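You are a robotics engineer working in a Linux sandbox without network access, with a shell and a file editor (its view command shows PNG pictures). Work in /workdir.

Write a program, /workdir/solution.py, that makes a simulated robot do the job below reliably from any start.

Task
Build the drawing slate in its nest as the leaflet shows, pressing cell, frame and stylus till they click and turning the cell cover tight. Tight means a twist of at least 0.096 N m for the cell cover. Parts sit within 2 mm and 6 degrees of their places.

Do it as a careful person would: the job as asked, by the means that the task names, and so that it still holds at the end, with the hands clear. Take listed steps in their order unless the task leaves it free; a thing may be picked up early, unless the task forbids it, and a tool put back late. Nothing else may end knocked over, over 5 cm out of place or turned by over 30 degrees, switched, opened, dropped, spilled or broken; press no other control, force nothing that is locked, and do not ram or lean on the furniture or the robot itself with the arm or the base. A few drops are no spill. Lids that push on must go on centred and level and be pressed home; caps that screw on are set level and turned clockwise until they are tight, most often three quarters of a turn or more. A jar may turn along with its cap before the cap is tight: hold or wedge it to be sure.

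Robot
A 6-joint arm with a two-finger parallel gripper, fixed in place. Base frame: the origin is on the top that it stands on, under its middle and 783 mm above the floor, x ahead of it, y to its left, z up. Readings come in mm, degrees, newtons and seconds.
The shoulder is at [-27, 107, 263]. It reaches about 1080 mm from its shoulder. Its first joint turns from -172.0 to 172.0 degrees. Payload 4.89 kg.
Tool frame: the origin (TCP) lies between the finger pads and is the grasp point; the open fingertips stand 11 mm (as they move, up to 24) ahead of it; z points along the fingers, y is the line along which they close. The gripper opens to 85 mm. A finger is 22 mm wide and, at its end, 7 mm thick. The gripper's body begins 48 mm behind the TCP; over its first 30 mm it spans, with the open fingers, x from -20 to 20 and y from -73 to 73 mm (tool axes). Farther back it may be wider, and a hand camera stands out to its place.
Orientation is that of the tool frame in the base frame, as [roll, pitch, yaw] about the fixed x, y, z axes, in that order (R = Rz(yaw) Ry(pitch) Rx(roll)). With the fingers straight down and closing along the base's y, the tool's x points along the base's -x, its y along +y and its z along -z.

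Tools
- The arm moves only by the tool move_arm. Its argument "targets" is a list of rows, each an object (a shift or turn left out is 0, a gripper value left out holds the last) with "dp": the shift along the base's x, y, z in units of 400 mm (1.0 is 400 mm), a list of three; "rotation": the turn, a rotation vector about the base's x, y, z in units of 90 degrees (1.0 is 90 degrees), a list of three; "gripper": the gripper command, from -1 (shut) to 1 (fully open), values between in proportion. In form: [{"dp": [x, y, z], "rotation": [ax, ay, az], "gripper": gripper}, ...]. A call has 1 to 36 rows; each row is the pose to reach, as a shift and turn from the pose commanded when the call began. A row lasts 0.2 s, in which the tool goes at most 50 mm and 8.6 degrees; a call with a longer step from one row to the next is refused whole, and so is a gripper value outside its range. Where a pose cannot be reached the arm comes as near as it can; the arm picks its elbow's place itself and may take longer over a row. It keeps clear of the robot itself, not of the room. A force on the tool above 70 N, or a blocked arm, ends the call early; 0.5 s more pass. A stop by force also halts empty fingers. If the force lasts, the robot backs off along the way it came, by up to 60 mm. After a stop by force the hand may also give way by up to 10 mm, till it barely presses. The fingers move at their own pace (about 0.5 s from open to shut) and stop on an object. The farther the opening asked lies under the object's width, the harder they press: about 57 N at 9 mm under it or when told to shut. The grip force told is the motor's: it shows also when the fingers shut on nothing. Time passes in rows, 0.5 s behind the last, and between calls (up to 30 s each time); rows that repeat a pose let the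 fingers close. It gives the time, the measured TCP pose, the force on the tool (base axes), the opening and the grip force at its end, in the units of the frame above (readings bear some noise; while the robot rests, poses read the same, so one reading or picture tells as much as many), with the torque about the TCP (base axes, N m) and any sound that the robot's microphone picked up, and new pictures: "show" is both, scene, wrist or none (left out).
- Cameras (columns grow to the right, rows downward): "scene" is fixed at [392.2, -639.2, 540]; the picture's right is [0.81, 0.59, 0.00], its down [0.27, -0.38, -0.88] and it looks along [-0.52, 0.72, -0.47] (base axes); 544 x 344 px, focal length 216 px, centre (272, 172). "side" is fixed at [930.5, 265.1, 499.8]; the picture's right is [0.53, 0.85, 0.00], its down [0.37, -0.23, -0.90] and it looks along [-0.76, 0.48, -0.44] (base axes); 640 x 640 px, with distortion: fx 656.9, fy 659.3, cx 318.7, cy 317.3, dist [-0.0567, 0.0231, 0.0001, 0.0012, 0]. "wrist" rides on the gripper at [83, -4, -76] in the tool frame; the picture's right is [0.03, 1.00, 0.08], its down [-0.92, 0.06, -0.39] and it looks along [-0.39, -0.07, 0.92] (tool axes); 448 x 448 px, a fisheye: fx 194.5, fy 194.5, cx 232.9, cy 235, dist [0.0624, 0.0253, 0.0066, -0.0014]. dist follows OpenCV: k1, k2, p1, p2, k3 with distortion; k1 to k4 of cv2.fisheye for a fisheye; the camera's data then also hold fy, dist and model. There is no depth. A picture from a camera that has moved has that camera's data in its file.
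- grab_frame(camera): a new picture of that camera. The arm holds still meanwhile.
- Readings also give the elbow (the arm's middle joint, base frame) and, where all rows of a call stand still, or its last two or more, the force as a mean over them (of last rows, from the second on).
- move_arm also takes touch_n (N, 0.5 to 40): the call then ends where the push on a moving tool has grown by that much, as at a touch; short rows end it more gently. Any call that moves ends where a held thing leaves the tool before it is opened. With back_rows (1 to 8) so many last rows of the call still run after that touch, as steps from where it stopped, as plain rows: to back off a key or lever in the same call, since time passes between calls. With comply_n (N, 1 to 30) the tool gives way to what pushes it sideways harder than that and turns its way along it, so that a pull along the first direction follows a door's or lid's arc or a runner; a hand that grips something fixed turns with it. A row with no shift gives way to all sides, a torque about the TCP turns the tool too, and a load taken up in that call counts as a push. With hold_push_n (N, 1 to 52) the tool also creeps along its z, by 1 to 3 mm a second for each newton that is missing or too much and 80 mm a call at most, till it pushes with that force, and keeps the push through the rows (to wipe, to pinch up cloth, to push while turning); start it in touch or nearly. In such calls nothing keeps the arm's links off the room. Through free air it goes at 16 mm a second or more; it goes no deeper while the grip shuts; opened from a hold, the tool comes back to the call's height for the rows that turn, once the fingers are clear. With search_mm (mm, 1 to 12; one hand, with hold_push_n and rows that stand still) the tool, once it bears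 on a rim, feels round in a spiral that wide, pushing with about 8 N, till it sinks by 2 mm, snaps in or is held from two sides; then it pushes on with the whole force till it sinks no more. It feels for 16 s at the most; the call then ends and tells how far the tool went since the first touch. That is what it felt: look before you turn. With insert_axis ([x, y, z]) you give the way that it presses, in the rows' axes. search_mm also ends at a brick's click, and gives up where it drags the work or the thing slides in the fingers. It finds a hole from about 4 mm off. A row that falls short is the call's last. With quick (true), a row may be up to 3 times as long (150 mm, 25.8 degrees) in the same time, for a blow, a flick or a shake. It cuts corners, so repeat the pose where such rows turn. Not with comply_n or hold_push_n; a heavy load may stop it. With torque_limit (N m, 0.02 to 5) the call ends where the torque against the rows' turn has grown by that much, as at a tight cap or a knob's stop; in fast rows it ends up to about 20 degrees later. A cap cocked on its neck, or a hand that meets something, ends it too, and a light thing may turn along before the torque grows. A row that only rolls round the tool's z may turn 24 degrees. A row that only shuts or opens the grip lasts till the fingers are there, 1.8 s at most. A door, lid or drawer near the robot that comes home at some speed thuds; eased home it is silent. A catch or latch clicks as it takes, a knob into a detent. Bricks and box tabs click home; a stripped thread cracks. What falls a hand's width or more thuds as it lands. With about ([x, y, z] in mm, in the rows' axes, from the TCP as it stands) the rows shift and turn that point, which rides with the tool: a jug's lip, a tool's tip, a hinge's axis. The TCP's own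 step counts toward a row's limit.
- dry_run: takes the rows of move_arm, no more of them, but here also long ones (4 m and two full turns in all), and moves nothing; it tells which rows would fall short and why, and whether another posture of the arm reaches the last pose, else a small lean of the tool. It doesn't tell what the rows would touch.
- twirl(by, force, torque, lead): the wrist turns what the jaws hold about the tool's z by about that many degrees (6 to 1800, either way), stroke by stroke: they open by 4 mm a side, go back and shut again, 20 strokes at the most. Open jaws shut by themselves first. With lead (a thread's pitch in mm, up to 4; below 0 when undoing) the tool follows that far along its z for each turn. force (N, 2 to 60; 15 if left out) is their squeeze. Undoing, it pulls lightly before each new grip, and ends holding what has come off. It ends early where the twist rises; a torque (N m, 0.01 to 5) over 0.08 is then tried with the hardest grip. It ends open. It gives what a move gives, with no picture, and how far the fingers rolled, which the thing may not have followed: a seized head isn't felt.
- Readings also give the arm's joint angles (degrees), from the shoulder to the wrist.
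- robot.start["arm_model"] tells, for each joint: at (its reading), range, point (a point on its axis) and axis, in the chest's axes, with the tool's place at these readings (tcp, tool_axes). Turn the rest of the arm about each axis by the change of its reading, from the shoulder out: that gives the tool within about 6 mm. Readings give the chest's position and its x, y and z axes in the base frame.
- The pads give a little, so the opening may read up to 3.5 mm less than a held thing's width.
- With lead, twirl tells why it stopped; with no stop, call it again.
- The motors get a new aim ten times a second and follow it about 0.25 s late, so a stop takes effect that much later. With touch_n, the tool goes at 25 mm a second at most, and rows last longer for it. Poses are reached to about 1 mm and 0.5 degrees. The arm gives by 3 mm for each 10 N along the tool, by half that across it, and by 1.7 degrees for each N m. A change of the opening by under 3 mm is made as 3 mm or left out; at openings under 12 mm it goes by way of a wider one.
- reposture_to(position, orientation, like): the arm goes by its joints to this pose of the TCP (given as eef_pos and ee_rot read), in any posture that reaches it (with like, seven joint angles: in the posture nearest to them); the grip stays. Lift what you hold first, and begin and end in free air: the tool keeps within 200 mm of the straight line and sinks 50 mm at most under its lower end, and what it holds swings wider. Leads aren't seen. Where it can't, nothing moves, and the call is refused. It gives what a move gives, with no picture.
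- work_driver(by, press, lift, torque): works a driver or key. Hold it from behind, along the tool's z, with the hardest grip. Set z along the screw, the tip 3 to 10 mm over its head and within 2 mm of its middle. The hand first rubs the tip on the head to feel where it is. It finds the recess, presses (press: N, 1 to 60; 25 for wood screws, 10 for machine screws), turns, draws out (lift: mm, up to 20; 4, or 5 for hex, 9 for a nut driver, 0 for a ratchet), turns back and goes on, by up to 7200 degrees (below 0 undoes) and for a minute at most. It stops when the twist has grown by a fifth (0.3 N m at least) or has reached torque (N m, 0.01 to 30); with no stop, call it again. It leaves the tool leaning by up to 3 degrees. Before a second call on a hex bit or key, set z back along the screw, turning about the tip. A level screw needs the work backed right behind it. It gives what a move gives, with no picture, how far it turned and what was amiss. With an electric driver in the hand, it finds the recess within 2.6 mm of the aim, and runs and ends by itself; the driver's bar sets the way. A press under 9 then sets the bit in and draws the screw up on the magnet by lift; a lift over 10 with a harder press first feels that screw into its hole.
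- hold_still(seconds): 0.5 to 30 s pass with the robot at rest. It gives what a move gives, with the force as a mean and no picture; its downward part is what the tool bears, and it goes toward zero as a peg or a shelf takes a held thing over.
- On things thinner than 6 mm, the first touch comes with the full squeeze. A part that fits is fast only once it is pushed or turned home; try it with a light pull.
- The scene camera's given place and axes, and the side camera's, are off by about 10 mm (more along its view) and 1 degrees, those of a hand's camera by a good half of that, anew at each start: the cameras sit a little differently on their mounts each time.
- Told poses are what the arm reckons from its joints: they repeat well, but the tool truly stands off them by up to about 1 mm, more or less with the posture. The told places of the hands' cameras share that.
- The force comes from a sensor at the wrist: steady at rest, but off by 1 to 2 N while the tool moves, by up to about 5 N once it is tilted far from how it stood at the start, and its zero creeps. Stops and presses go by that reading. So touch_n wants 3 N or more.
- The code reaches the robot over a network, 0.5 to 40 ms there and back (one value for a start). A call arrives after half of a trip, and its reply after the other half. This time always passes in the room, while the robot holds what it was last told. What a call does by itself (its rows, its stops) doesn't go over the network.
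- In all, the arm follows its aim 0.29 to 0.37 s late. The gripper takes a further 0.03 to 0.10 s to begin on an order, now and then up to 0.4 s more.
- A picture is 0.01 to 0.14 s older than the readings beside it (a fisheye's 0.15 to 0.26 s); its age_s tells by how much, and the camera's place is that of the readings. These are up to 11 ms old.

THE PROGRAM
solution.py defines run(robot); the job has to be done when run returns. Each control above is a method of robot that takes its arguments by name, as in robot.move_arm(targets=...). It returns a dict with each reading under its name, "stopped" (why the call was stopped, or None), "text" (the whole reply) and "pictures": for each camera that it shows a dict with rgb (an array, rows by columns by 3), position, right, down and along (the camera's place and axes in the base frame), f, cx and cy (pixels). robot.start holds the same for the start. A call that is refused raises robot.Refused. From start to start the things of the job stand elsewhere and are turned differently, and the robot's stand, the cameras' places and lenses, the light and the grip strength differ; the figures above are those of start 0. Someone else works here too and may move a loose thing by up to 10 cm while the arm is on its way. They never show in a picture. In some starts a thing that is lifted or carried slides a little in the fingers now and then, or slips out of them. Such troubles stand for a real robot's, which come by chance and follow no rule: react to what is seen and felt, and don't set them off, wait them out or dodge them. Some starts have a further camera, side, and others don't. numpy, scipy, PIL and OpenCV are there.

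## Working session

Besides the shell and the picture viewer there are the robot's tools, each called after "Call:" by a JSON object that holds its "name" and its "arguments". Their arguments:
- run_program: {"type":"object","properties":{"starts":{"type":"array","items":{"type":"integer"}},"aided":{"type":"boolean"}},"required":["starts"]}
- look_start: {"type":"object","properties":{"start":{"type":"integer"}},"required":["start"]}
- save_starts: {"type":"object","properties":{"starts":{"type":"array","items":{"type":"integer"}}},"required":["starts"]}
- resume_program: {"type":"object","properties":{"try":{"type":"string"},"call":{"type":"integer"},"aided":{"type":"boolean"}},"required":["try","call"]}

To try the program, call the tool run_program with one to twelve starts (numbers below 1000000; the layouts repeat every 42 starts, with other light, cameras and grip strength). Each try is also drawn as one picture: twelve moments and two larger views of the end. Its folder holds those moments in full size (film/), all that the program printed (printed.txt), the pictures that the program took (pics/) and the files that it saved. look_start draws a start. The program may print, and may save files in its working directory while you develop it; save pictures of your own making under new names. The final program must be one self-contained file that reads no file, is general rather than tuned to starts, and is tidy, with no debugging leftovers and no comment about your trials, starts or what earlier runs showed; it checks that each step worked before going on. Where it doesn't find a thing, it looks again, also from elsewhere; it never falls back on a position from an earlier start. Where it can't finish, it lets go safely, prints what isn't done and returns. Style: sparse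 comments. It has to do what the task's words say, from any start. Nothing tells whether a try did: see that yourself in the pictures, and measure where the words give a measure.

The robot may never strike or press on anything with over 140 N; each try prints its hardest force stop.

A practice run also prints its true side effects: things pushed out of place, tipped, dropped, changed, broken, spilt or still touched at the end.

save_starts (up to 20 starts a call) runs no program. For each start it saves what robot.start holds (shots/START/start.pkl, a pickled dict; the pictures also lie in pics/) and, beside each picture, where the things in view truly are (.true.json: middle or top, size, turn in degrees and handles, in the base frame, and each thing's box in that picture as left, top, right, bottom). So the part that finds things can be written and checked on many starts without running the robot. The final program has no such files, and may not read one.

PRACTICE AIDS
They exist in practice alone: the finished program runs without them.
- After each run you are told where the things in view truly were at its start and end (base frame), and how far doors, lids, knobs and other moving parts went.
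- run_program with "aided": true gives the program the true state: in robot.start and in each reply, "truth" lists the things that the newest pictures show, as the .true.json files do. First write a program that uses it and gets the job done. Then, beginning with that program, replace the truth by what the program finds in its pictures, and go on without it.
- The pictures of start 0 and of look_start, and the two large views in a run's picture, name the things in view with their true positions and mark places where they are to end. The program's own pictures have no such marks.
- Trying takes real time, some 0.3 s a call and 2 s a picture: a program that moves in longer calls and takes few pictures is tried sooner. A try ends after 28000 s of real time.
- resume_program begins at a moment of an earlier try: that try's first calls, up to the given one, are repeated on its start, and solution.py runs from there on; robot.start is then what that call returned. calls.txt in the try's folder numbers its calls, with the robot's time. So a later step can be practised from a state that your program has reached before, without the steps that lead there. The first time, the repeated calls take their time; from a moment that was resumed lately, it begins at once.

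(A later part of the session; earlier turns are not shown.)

```bash
cd /workdir && ls && ls dev src runs && cat src/a_core.py
```

```text
dev
pics
runs
shots
solution.py
src
start0
v
dev:
ba0.py
base0.py
cal.pkl
cam0.py
exp1.py
exp2.py
geo.py
leaf.py
leaf2.py
lib.py
mkcal.py
mont.py
survey.py
t.py
x0.npy

runs:
002_start1
005_start0
006_start0
007_start0
008_start0
009_start0
009_start17
009_start20
009_start24
010_start1
010_start10
010_start11
010_start12
010_start2
010_start3
010_start4
010_start5
010_start6
010_start7
010_start8
010_start9
011_start13
011_start14
011_start15
011_start16
011_start18
011_start19
011_start21
011_start22
011_start23
011_start25
011_start26
011_start27
012_start11
012_start28
012_start29
013_start28
013_start30
013_start31
013_start32
013_start33
013_start34
013_start35
014_start1
015_start1
016_start1
017_start1
018_start0
019_start0

src:
a_core.py
b1_fit.py
b2_parts.py
c_arm.py
"""Builds the pocket drawing slate in its nest, guided by the hand camera and by touch."""
import itertools

import cv2
import numpy as np
from scipy.spatial.transform import Rotation

UP = np.array([0.0, 0.0, 1.0])
QUARTER = np.array([[0.0, -1.0], [1.0, 0.0]])


class Trouble(Exception):
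    """A step did not work out."""


# ---------------------------------------------------------------- geometry

def turn(vector):
    return Rotation.from_rotvec(vector, degrees=True).as_matrix()


def turn_of(matrix):
    return Rotation.from_matrix(matrix).as_rotvec(degrees=True)


def unit(v):
    return v / (np.linalg.norm(v, axis=-1, keepdims=True) + 1e-12)


def wrap(angle, period=360.0):
    return (angle + period / 2) % period - period / 2


def heading(v):
    return np.degrees(np.arctan2(v[1], v[0]))


def swing(a, b):
    """Rotation vector of the shortest turn from direction a to direction b."""
    axis = np.cross(a, b)
    return unit(axis) * np.degrees(np.arctan2(np.linalg.norm(axis), np.dot(a, b)))


def down(yaw):
    """Fingers down, the camera looking toward this heading."""
    return turn([0, 0, yaw]) @ np.diag([-1.0, 1.0, -1.0])


def corners(xs, ys, zs):
    return np.array(list(itertools.product(xs, ys, zs)), float)


def tip_length(gap):
    """How far the fingertips stand ahead of the TCP at this opening."""
    return np.sqrt(57.15 ** 2 - (gap / 2 - 5.5) ** 2) - 32.7


class Pose:
    def __init__(self, p=(0, 0, 0), R=np.eye(3)):
        self.p, self.R = np.array(p, float), np.array(R, float)

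    def __matmul__(self, other):
        return Pose(self(other.p), self.R @ other.R)

    def __call__(self, points):
        return np.asarray(points, float) @ self.R.T + self.p

    def inv(self):
        return Pose(-self.R.T @ self.p, self.R.T)

    def shifted(self, by):
        return Pose(self.p + by, self.R)

    @property
    def yaw(self):
        return heading(self.R[:, 0])

    @property
    def tilt(self):
        return np.degrees(np.arccos(np.clip(self.R[2, 2], -1, 1)))


def tool_pose(reply):
    return Pose(reply["eef_pos"], Rotation.from_euler("xyz", reply["ee_rot"], degrees=True).as_matrix())


# ---------------------------------------------------------------- hand camera

class View:
    """A picture of the hand's fisheye; `mount` is the shared correction of its told pose."""

    def __init__(self, picture, tool, gap, mount):
        u, _, v = np.linalg.svd(np.array([picture["right"], picture["down"], picture["along"]], float).T)
        self.told = Pose(picture["position"], u @ v)
        self.tool, self.gap, self.mount = tool, gap, mount
        self.rgb = np.asarray(picture["rgb"], np.float32)
        self.focal = np.array([picture["f"], picture.get("fy", picture["f"])])
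        self.centre = np.array([picture["cx"], picture["cy"]])
        self.angles = np.linspace(0, 1.6, 400)
        self.radii = self.angles * np.polyval(np.r_[np.asarray(picture["dist"])[::-1], 1], self.angles ** 2)
        self.clear = self._clear_mask()

    @property
    def pose(self):
        return self.told @ self.mount

    def project(self, points, pose=None):
        q = (pose or self.pose).inv()(points)
        r = np.hypot(q[..., 0], q[..., 1]) + 1e-9
        radius = np.interp(np.arctan2(r, q[..., 2]), self.angles, self.radii)
        return q[..., :2] * (radius / r)[..., None] * self.focal + self.centre

    def rays(self, pixels):
        x = (np.asarray(pixels, float) - self.centre) / self.focal
        angle = np.interp(np.linalg.norm(x, axis=-1), self.radii, self.angles)[..., None]
        return np.concatenate([unit(x) * np.sin(angle), np.cos(angle)], -1) @ self.pose.R.T

    def on_level(self, pixels, z):
        rays, eye = self.rays(pixels), self.pose.p
        return eye + rays * (z - eye[2]) / np.minimum(rays[..., 2:], -0.05)

    def sample(self, pixels, image=None):
        pixels = np.asarray(pixels, np.float32)
        grid = pixels.reshape(-1, pixels.shape[-2], 2)
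        out = cv2.remap(self.rgb if image is None else image, grid, None, cv2.INTER_LINEAR)
        return out.reshape(pixels.shape[:-1] + out.shape[2:])

    def sees(self, pixels):
        return self.sample(pixels, self.clear) > 0.99

    def _clear_mask(self):
        """One where neither the hand nor the lens's rim is in the picture."""
        lit = (cv2.blur(self.rgb.max(2), (5, 5)) > 16).astype(np.uint8)
        mask = np.zeros(lit.shape, np.uint8)
        cv2.fillConvexPoly(mask, cv2.convexHull(cv2.findNonZero(lit)), 1)
        mask = cv2.erode(mask, np.ones((13, 13), np.uint8), borderValue=0)
        tip, half = tip_length(self.gap), self.gap / 2
        boxes = [((-40, 17), (y, y + 20), (-70, tip - 36)) for y in range(-80, 80, 20)]
        for side in (-1, 1):
            boxes.append(((-12, 12), (side * (half - 1), side * (half + 8.5)), (tip - 40, tip + 1)))
            boxes.append(((-12, 12), (side * half, side * (half + 16)), (tip - 40, tip - 6)))
        for box in boxes:
            outline = self.project(self.tool(corners(*box)))
            cv2.fillConvexPoly(mask, cv2.convexHull(np.int32(np.round(outline))), 0)
        return mask.astype(np.float32)


class Plan:
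    """A view redrawn from straight above on the x-y plane of a pose."""

    def __init__(self, view, pose, size, step):
        self.pose, self.step = pose, step
        self.corner = -np.broadcast_to(np.asarray(size, float), 2) / 2
        columns, rows = np.int32(-2 * self.corner / step) + 1
        pixels = view.project(self.place(np.stack(np.meshgrid(np.arange(columns), np.arange(rows)), -1)))
        self.rgb, self.clear = view.sample(pixels), view.sees(pixels)

    def place(self, cells):
        xy = np.asarray(cells, float) * self.step + self.corner
        return self.pose(np.concatenate([xy, np.zeros_like(xy[..., :1])], -1))

    def cells(self, points):
        return (self.pose.inv()(points)[..., :2] - self.corner) / self.step


def tinted(rgb, hue, spread, saturation, value=40):
    hsv = cv2.cvtColor(np.float32(rgb), cv2.COLOR_RGB2HSV)
    return (abs(wrap(hsv[..., 0] - hue)) < spread) & (hsv[..., 1] > saturation) & (hsv[..., 2] > value)


def disc(radius):
    return cv2.getStructuringElement(cv2.MORPH_ELLIPSE, (2 * int(radius) + 1,) * 2)


class Blob:
    """A connected patch of a plan, with its tightest rectangle in base coordinates."""

    def __init__(self, plan, mask):
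        self.mask = mask
        box = plan.place(cv2.boxPoints(cv2.minAreaRect(cv2.findNonZero(np.uint8(mask)))))
        short, long = sorted((box[1] - box[0], box[2] - box[1]), key=np.linalg.norm)
        self.p, self.yaw = box.mean(0), heading(long)
        self.length, self.width = np.linalg.norm(long) + plan.step, np.linalg.norm(short) + plan.step
        self.area = mask.sum() * plan.step ** 2


def blobs(plan, mask, least, most):
    count, labels, stats, _ = cv2.connectedComponentsWithStats(np.uint8(mask & plan.clear))
    return [Blob(plan, labels == i) for i in range(1, count) if least < stats[i, 4] * plan.step ** 2 < most]


def spot_nest(view):
    """Rough pose of the slate's back: a blue oblong with an orange border."""
    plan = Plan(view, Pose([*view.pose.p[:2], 10]), 1400, 2.5)
    blue = cv2.morphologyEx(np.uint8(tinted(plan.rgb, 218, 28, 0.42)), cv2.MORPH_CLOSE, disc(2)) > 0
    orange = tinted(plan.rgb, 38, 32, 0.2)
    best, most = None, 0.5
    for blob in blobs(plan, blue, 6000, 20000):
        body = np.uint8(blob.mask)
        border = orange[cv2.dilate(body, disc(6)) > cv2.dilate(body, disc(2))].mean()
        if border > most and 120 < blob.length < 180 and 70 < blob.width < 120:
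            yaw = heading(blob.p) + wrap(blob.yaw - heading(blob.p), 180)
            best, most = Pose(blob.p - 8 * UP, turn([0, 0, yaw])), border
    return best
```

```bash
cd /workdir && cat src/b1_fit.py src/b2_parts.py
```

```text
# ---------------------------------------------------------------- fitting shapes to pictures

class Shape:
    """Points along edges, each with its tangent and the normals of the two faces that meet there."""

    def __init__(self, edges, traits, solids=()):
        self.edges, self.traits, self.solids = edges, traits, list(solids)
        self.sharp, self.tone = traits[:, 0] > 0, traits[:, 1:]

    def only(self, test):
        keep = test(*self.edges[:, 0].T)
        return Shape(self.edges[keep], self.traits[keep], self.solids)

    def __add__(self, other):
        return Shape(np.r_[self.edges, other.edges], np.r_[self.traits, other.traits], self.solids + other.solids)

    def at(self, p=(0, 0, 0), R=np.eye(3), scale=1.0):
        edges = self.edges @ R.T
        edges[:, 0] = edges[:, 0] * scale + p
        return Shape(edges, self.traits, [(n @ R.T, d * scale + n @ R.T @ p) for n, d in self.solids])

    def shown(self, eye):
        """Which edges are seen from there, and which of them belong to the outline."""
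        points = self.edges[:, 0]
        rays = eye - points
        front = np.einsum("nfi,ni->nf", self.edges[:, 2:], unit(rays))
        outline = front.prod(1) < 0
        seen = outline | self.sharp & (front[:, 1] > 0.1)
        for normals, offsets in self.solids:
            speed, room = rays @ normals.T + 1e-9, offsets - 0.1 - points @ normals.T
            enter = np.where(speed < 0, room / speed, 0).max(1, initial=0)
            seen &= enter > np.where(speed > 0, room / speed, 1).min(1)
        return seen, outline

    def traced(self, view, outline_only=False):
        """The visible edges, their pixels and their outward directions in a view."""
        seen, outline = self.shown(view.pose.p)
        points, tangents, first, second = self.edges.transpose(1, 0, 2)
        pixels = view.project(points)
        across = unit(view.project(points + 0.3 * tangents) - pixels) @ QUARTER
        flank = np.where(outline[:, None], first + second, first - second * (first * second).sum(1, keepdims=True))
        across *= np.sign(((view.project(points + 0.3 * flank) - pixels) * across).sum(1))[:, None]
        seen &= view.sees(pixels + 2 * across) & view.sees(pixels - 2 * across)
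        index = np.flatnonzero(seen & outline if outline_only else seen)
        return index, pixels[index], across[index]


def oblong(length, width, radius=0.0, step=2.0):
    """Anticlockwise outline of a rectangle with rounded corners."""
    knots = []
    for quarter, side in enumerate(((1, 1), (-1, 1), (-1, -1), (1, -1))):
        angles = (quarter + np.linspace(0, 1, 9)) * np.pi / 2
        knots += list((np.array([length, width]) / 2 - radius) * side + radius * np.c_[np.cos(angles), np.sin(angles)])
    return np.vstack([np.linspace(a, b, int(np.ceil(np.linalg.norm(b - a) / step - 1e-6)), endpoint=False)
                      for a, b in zip(knots, knots[1:] + knots[:1])])


def circle(diameter):
    return oblong(diameter, diameter, diameter / 2)


def loft(outline, heights, insets=0.0, solid=True, hole=False, sharp=False, tone=(0, 0, 0)):
    """An upright body, or a hole, whose outline is drawn in by so much at each height."""
    ahead = unit(np.roll(outline, -1, 0) - outline) @ QUARTER
    behind = np.roll(ahead, 1, 0)
    mitre = (ahead + behind) / (1 + (ahead * behind).sum(1, keepdims=True))
    rings = np.array([np.c_[outline - inset * mitre, np.full(len(outline), z)]
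                      for z, inset in zip(heights, np.broadcast_to(insets, len(heights)))])
    along, rise = np.roll(rings, -1, 1) - rings, np.diff(rings, axis=0)
    walls = unit(np.cross(along[:-1], rise)) * (-1 if hole else 1)
    faces = np.r_[walls[:1] * 0 - UP, walls, walls[:1] * 0 + UP]
    edges = [np.stack([rings + along / 2, unit(along), faces[:-1], faces[1:]], -2).reshape(-1, 4, 3)]
    for ring, up, wall in zip(rings, rise, walls):
        count = int(np.ceil(up[0, 2] / 2.5))
        edges += [np.stack([ring + up * (i + 0.5) / count, unit(up), wall, np.roll(wall, 1, 0)], 1) for i in range(count)]
    edges = np.vstack(edges)
    bend = (edges[:, 2] * edges[:, 3]).sum(1)
    planes = np.unique(np.round(faces.reshape(-1, 3), 4), axis=0)
    solids = [(planes, (rings.reshape(-1, 3) @ planes.T).max(0))] if solid and not hole else []
    traits = np.c_[sharp & (bend < 0.5), np.tile(tone, (len(bend), 1))]
    return Shape(edges[bend < 0.9999], traits[bend < 0.9999], solids)


def contrast(steps, tone):
    """The size of colour steps, counting only what goes the way of the tone where one is given."""
    return np.where(tone.any(-1), np.maximum(0, (steps * unit(tone)).sum(-1)), np.linalg.norm(steps, axis=-1))


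def search(views, shape, poses, reach, step):
    """The best match among the poses, each shifted level by up to the reach, and its score."""
    span = np.arange(-reach, reach + 1e-6, step)
    shifts, results = corners(span, span, [0]), []
    for pose in poses:
        body, total, count = shape.at(pose.p, pose.R), np.zeros(len(shifts)), 10
        for view in views:
            index, _, across = body.traced(view)
            if len(index):
                pixels = view.project(body.edges[index, 0] + shifts[:, None])
                steps = contrast(view.sample(pixels - 1.2 * across) - view.sample(pixels + 1.2 * across), body.tone[index])
                total, count = total + (steps / (steps + 20)).sum(1), count + len(index)
        results.append((pose.shifted(shifts[total.argmax()]), total.max() / count))
    return max(results, key=lambda result: result[1])


def find_edges(view, shape, reach, inside=None):
    """Looks across each visible edge for its step in the picture, or for the border of a colour."""
    index, pixels, across = shape.traced(view, bool(inside))
    if len(index) < 4:
        return index[:0], pixels[:0], across[:0], np.zeros(0)
    offsets = np.arange(-reach - 1.5, reach + 1.51, 0.5)
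    lines = pixels[:, None] + offsets[:, None] * across[:, None]
    colours = sum(view.sample(lines + side * across[:, None] @ QUARTER) for side in (-0.8, 0, 0.8)) / 3
    tone = shape.tone[index, None]
    if inside:
        colours, tone = 100 * cv2.blur(np.float32(inside(colours)), (5, 1))[..., None], np.ones((1, 1, 1))
    steps = contrast((colours[:, :-4] + colours[:, 1:-3] - colours[:, 3:-1] - colours[:, 4:]) / 3, tone)
    before, step, after = steps[:, :-2], steps[:, 1:-1], steps[:, 2:]
    worth = (step >= before) * (step > after) * step ** 2 / (step ** 2 + 36)
    best = (worth * step ** 0.5 * np.exp(-0.7 * (offsets[3:-3] / reach) ** 2)).argmax(1)
    before, step, after, worth = (x[np.arange(len(best)), best] for x in (before, step, after, worth))
    offset = offsets[3 + best] + 0.25 * np.clip((after - before) / (2 * step - before - after + 1e-6), -1, 1)
    return index, pixels + offset[:, None] * across, across, worth


def fit(views, build, spread, inside=None, reaches=(4, 3, 2, 1.5)):
    """Finds the numbers, each within about its spread of zero, for which build's shape matches the views.

    Also gives, for each view, the share of the shape's edges that were found in it."""
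    spread, x = np.asarray(spread, float), np.zeros(len(spread))
    free, bloom = np.flatnonzero(spread), 0.0
    for reach in reaches:
        shape = build(x)
        found = [find_edges(view, shape, reach, inside) for view in views]
        worth = np.concatenate([f[3] for f in found])

        def misses(y):
            points = build(y).edges[:, 0]
            return np.concatenate([((v.project(points[f[0]]) - f[1]) * f[2]).sum(1) for v, f in zip(views, found)])
        miss = misses(x)
        slopes = np.array([(misses(x + 0.01 * spread * np.eye(len(x))[i]) - miss) * 100 for i in free] + [miss * 0 + 0.2]).T
        prior, change = np.r_[x[free] / spread[free], 0], np.r_[np.zeros(len(free)), bloom]
        for tolerance in np.geomspace(reach / 2, reach / 4, 6):
            weight = 6 * worth / (1 + ((miss + slopes @ change) / tolerance) ** 2) ** 2
            change = -np.linalg.solve(slopes.T * weight @ slopes + np.eye(len(prior)), slopes.T @ (weight * miss) + prior)
        x[free] += change[:-1] * spread[free]
        bloom = change[-1]
    build(x)
    hits = np.split(worth * np.exp(-((miss + slopes @ change) / 0.8) ** 2), np.cumsum([len(f[0]) for f in found])[:-1])
    return x, np.array([hit.sum() / (len(hit) + 2) for hit in hits])


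# ---------------------------------------------------------------- the parts (mm, at nominal size, from their feet)

LIGHT, DARK, BLUE, GREEN, YELLOW, RED = (1, 1, 1), (-1, -1, -1), (0, 0, 1), (-1, 0.5, -0.2), (1, 1, -2), (2, -1, -1)


def crest(outline, z, tone=LIGHT, hole=False):
    """The upper edge alone of a wall."""
    return loft(outline, (z - 1, z), solid=False, hole=hole, sharp=True, tone=tone).only(lambda x, y, h: h > z - 0.1)


def ring(outer, inner, z, tone=LIGHT):
    return crest(outer, z, tone) + crest(inner, z, tone, hole=True)


RIM = crest(oblong(149.8, 91.7, 7), 8.5, BLUE)
RIBS = (crest(oblong(2.2, 56), 9).at((-61, 0, 0)) + crest(oblong(2.2, 56), 9).at((25, 0, 0))
        + crest(oblong(146.3, 88.2, 5.3), 8.5, hole=True))
for x, y in ((-40, -26), (4, 26)):
    RIBS += ring(circle(23), circle(20.5), 5.5).at((x, 0, 0)) + crest(oblong(15.8, 1.9), 6.6).at((53, y, 0))


LEAFLET = crest(oblong(300, 340, step=4), 2, BLUE).at((150, 170, 0)).only(lambda x, y, z: (x < 100) & (y < 150))


class Part:
    """A part as it rests on one face.

    period is the turn that leaves it the same, 0 if it is round; a grip is (x, y, tool's yaw, width, cost);
    tip is the fingertips' height over its foot; body is its own frame, if it does not stand upright."""

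    def __init__(self, name, size, period, tip, shape, grips=None, colour=None, body=None):
        self.name, self.size, self.period, self.tip = name, np.array(size, float), period, tip
        self.shape, self.colour, self.body = shape, colour, body
        self.grips = np.array(grips if grips is not None else [(0, 0, yaw, size[0], 0) for yaw in range(0, 180, 15)], float)

    def scaled(self, k):
        return Part(self.name, self.size * k, self.period, self.tip * k, self.shape.at(scale=k),
                    self.grips * [k, k, 1, k, 1], self.colour)

    def fallen(self, R):
        size = abs(R) @ self.size
        body = Pose(UP * size[2] / 2 - R[:, 2] * self.size[2] / 2, R)
        return Part(self.name, size, 360, max(1.5, size[2] - 11), self.shape.at(body.p, R),
                    [(0, 0, 0, size[1], 0), (0, 0, 90, size[0], 0)], self.colour, body)


def make_parts():
    stroke = crest(oblong(10, 1.7, step=0.7), 3.3, DARK).only(lambda x, y, z: abs(x) > 1)
    cell = loft(circle(20), (0, 3.2)) + stroke + stroke.at(R=turn([0, 0, 90]))
    magnet = loft(circle(18), (0, 0.6, 4.4, 5), (0.6, 0, 0, 0.6))
    board = (loft(oblong(30, 62, 1.5), (0, 1.6), tone=GREEN) + ring(circle(24.7), circle(21.5), 3.6, DARK).at((0, 15.5, 0))
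             + ring(circle(18.7), circle(16.1), 4.6).at((0, -18.2, 0)))
    screen = crest(oblong(94, 55.7), 4, DARK)
    slider = loft(oblong(14, 7, step=1.2), (0, 15.5, 17), (0, 0, 0.8), tone=RED)
    key = loft(circle(14), (0, 11.2, 12.6), (0, 0, 1.2), tone=(1, 0, -1))
    frame = loft(oblong(150, 91.7, 7, 3), (0, 5.6, 6.6), (0, 0, 1.2), solid=False, tone=YELLOW)
    for hole, x, y in ((oblong(88.5, 50, step=3), -18, 0), (circle(23.7), 53, 15.5), (circle(16.8), 53, -18.2),
                       (oblong(17, 9.4), 16, -37.8)):
        frame += crest(hole, 6.6, YELLOW, hole=True).at((x, y, 0))
    cover = loft(circle(28.2), (3.5, 5.8)) + loft(oblong(25, 4.7, step=1.2), (5.8, 13.6), sharp=True, tone=LIGHT).only(
        lambda x, y, z: z > 13)
    stylus = loft(circle(8), (-47, -37.5, 45, 47), (3.3, 0, 0, 1.3), tone=(-2, 1, 1)).at((0, 0, 4), turn([0, 90, 0]))
    rails = [(x, y, 0, 20.9, abs(x) / 10) for x, y in ((0, -35.4), (-20, -35.4), (-40, -35.4), (-6, 35.4), (-28, 35.4))]
    return [Part("magnet", (18, 18, 5), 0, 1.8, magnet),
            Part("board", (30, 62, 4.6), 360, -1.5, board, [(-2, 0, 0, 62, 0)]),
            Part("cell", (20, 20, 3.2), 0, 0.9, cell),
            Part("slider", (14, 7, 17), 180, 10.5, slider, [(0, 0, 0, 7, 0), (0, 0, 90, 14, 6)], is_red),
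            Part("key", (14, 14, 12.6), 0, 5, key, colour=is_orange),
            Part("screen", (96, 58, 4), 180, -0.5, screen, [(x, 0, 0, 58, abs(x) / 3) for x in (0, -15, 8)]),
            Part("frame", (150, 92, 13), 360, 3, frame, rails + [(-68.6, 0, 90, 12.8, 12)], is_yellow),
            Part("cover", (28, 28, 13.6), 0, 7.3, cover, [(0, 0, 0, 4.7, 0), (0, 0, 90, 25, 8)]),
            Part("stylus", (94, 8, 8), 360, 1.5, stylus, [(x, 0, 0, 8, abs(x) / 4) for x in (0, -12, 12)], is_teal)]


def is_red(rgb):
    return tinted(rgb, 355, 20, 0.5)


def is_orange(rgb):
    return tinted(rgb, 32, 20, 0.45)


def is_yellow(rgb):
    return tinted(rgb, 55, 18, 0.3)


def is_teal(rgb):
    return tinted(rgb, 182, 22, 0.5, 90)


def is_blue(rgb):
    return tinted(rgb, 220, 30, 0.35)


def calibrate(views, rough, level_known=False):
    """Fits the back's pose and size together with the camera's seat on the hand."""
    mount = views[0].mount
    slate, seat, scale = rough, Pose(mount.p, mount.R), 1.0
    spread = [4, 4, 8, 0.5, 0.5, 0.5, 8, 8, 0 if level_known else 8, 0.03, 0.03, 3, 0.04]
    for shape, inside, reaches in ((RIM, is_blue, (24, 16, 12, 9, 6, 4, 3)), (RIM + RIBS, None, (4, 3, 3, 2, 2, 1.5, 1.5))):
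        def build(x):
            mount.p, mount.R = seat.p + x[:3], seat.R @ turn(x[3:6])
            return shape.at(slate.p + x[6:9], turn(x[9:12]) @ slate.R, scale + x[12])
        x, found = fit(views, build, spread, inside, reaches)
        slate, seat, scale = Pose(slate.p + x[6:9], turn(x[9:12]) @ slate.R), Pose(mount.p, mount.R), scale + x[12]
    return slate, scale, found.min()


def refine(views, shape, pose, spread, inside=None, reaches=(4, 3, 2, 1.5)):
    """Fits a pose; spread is how far it may be out sideways, upward, in tilt and in yaw."""
    def moved(x):
        return Pose(pose.p + x[:3], pose.R @ turn(x[3:]))

    def build(x):
        return shape.at(moved(x).p, moved(x).R)
    x, found = fit(views, build, np.repeat(spread, (2, 1, 2, 1)), inside, reaches)
    return moved(x), found
```

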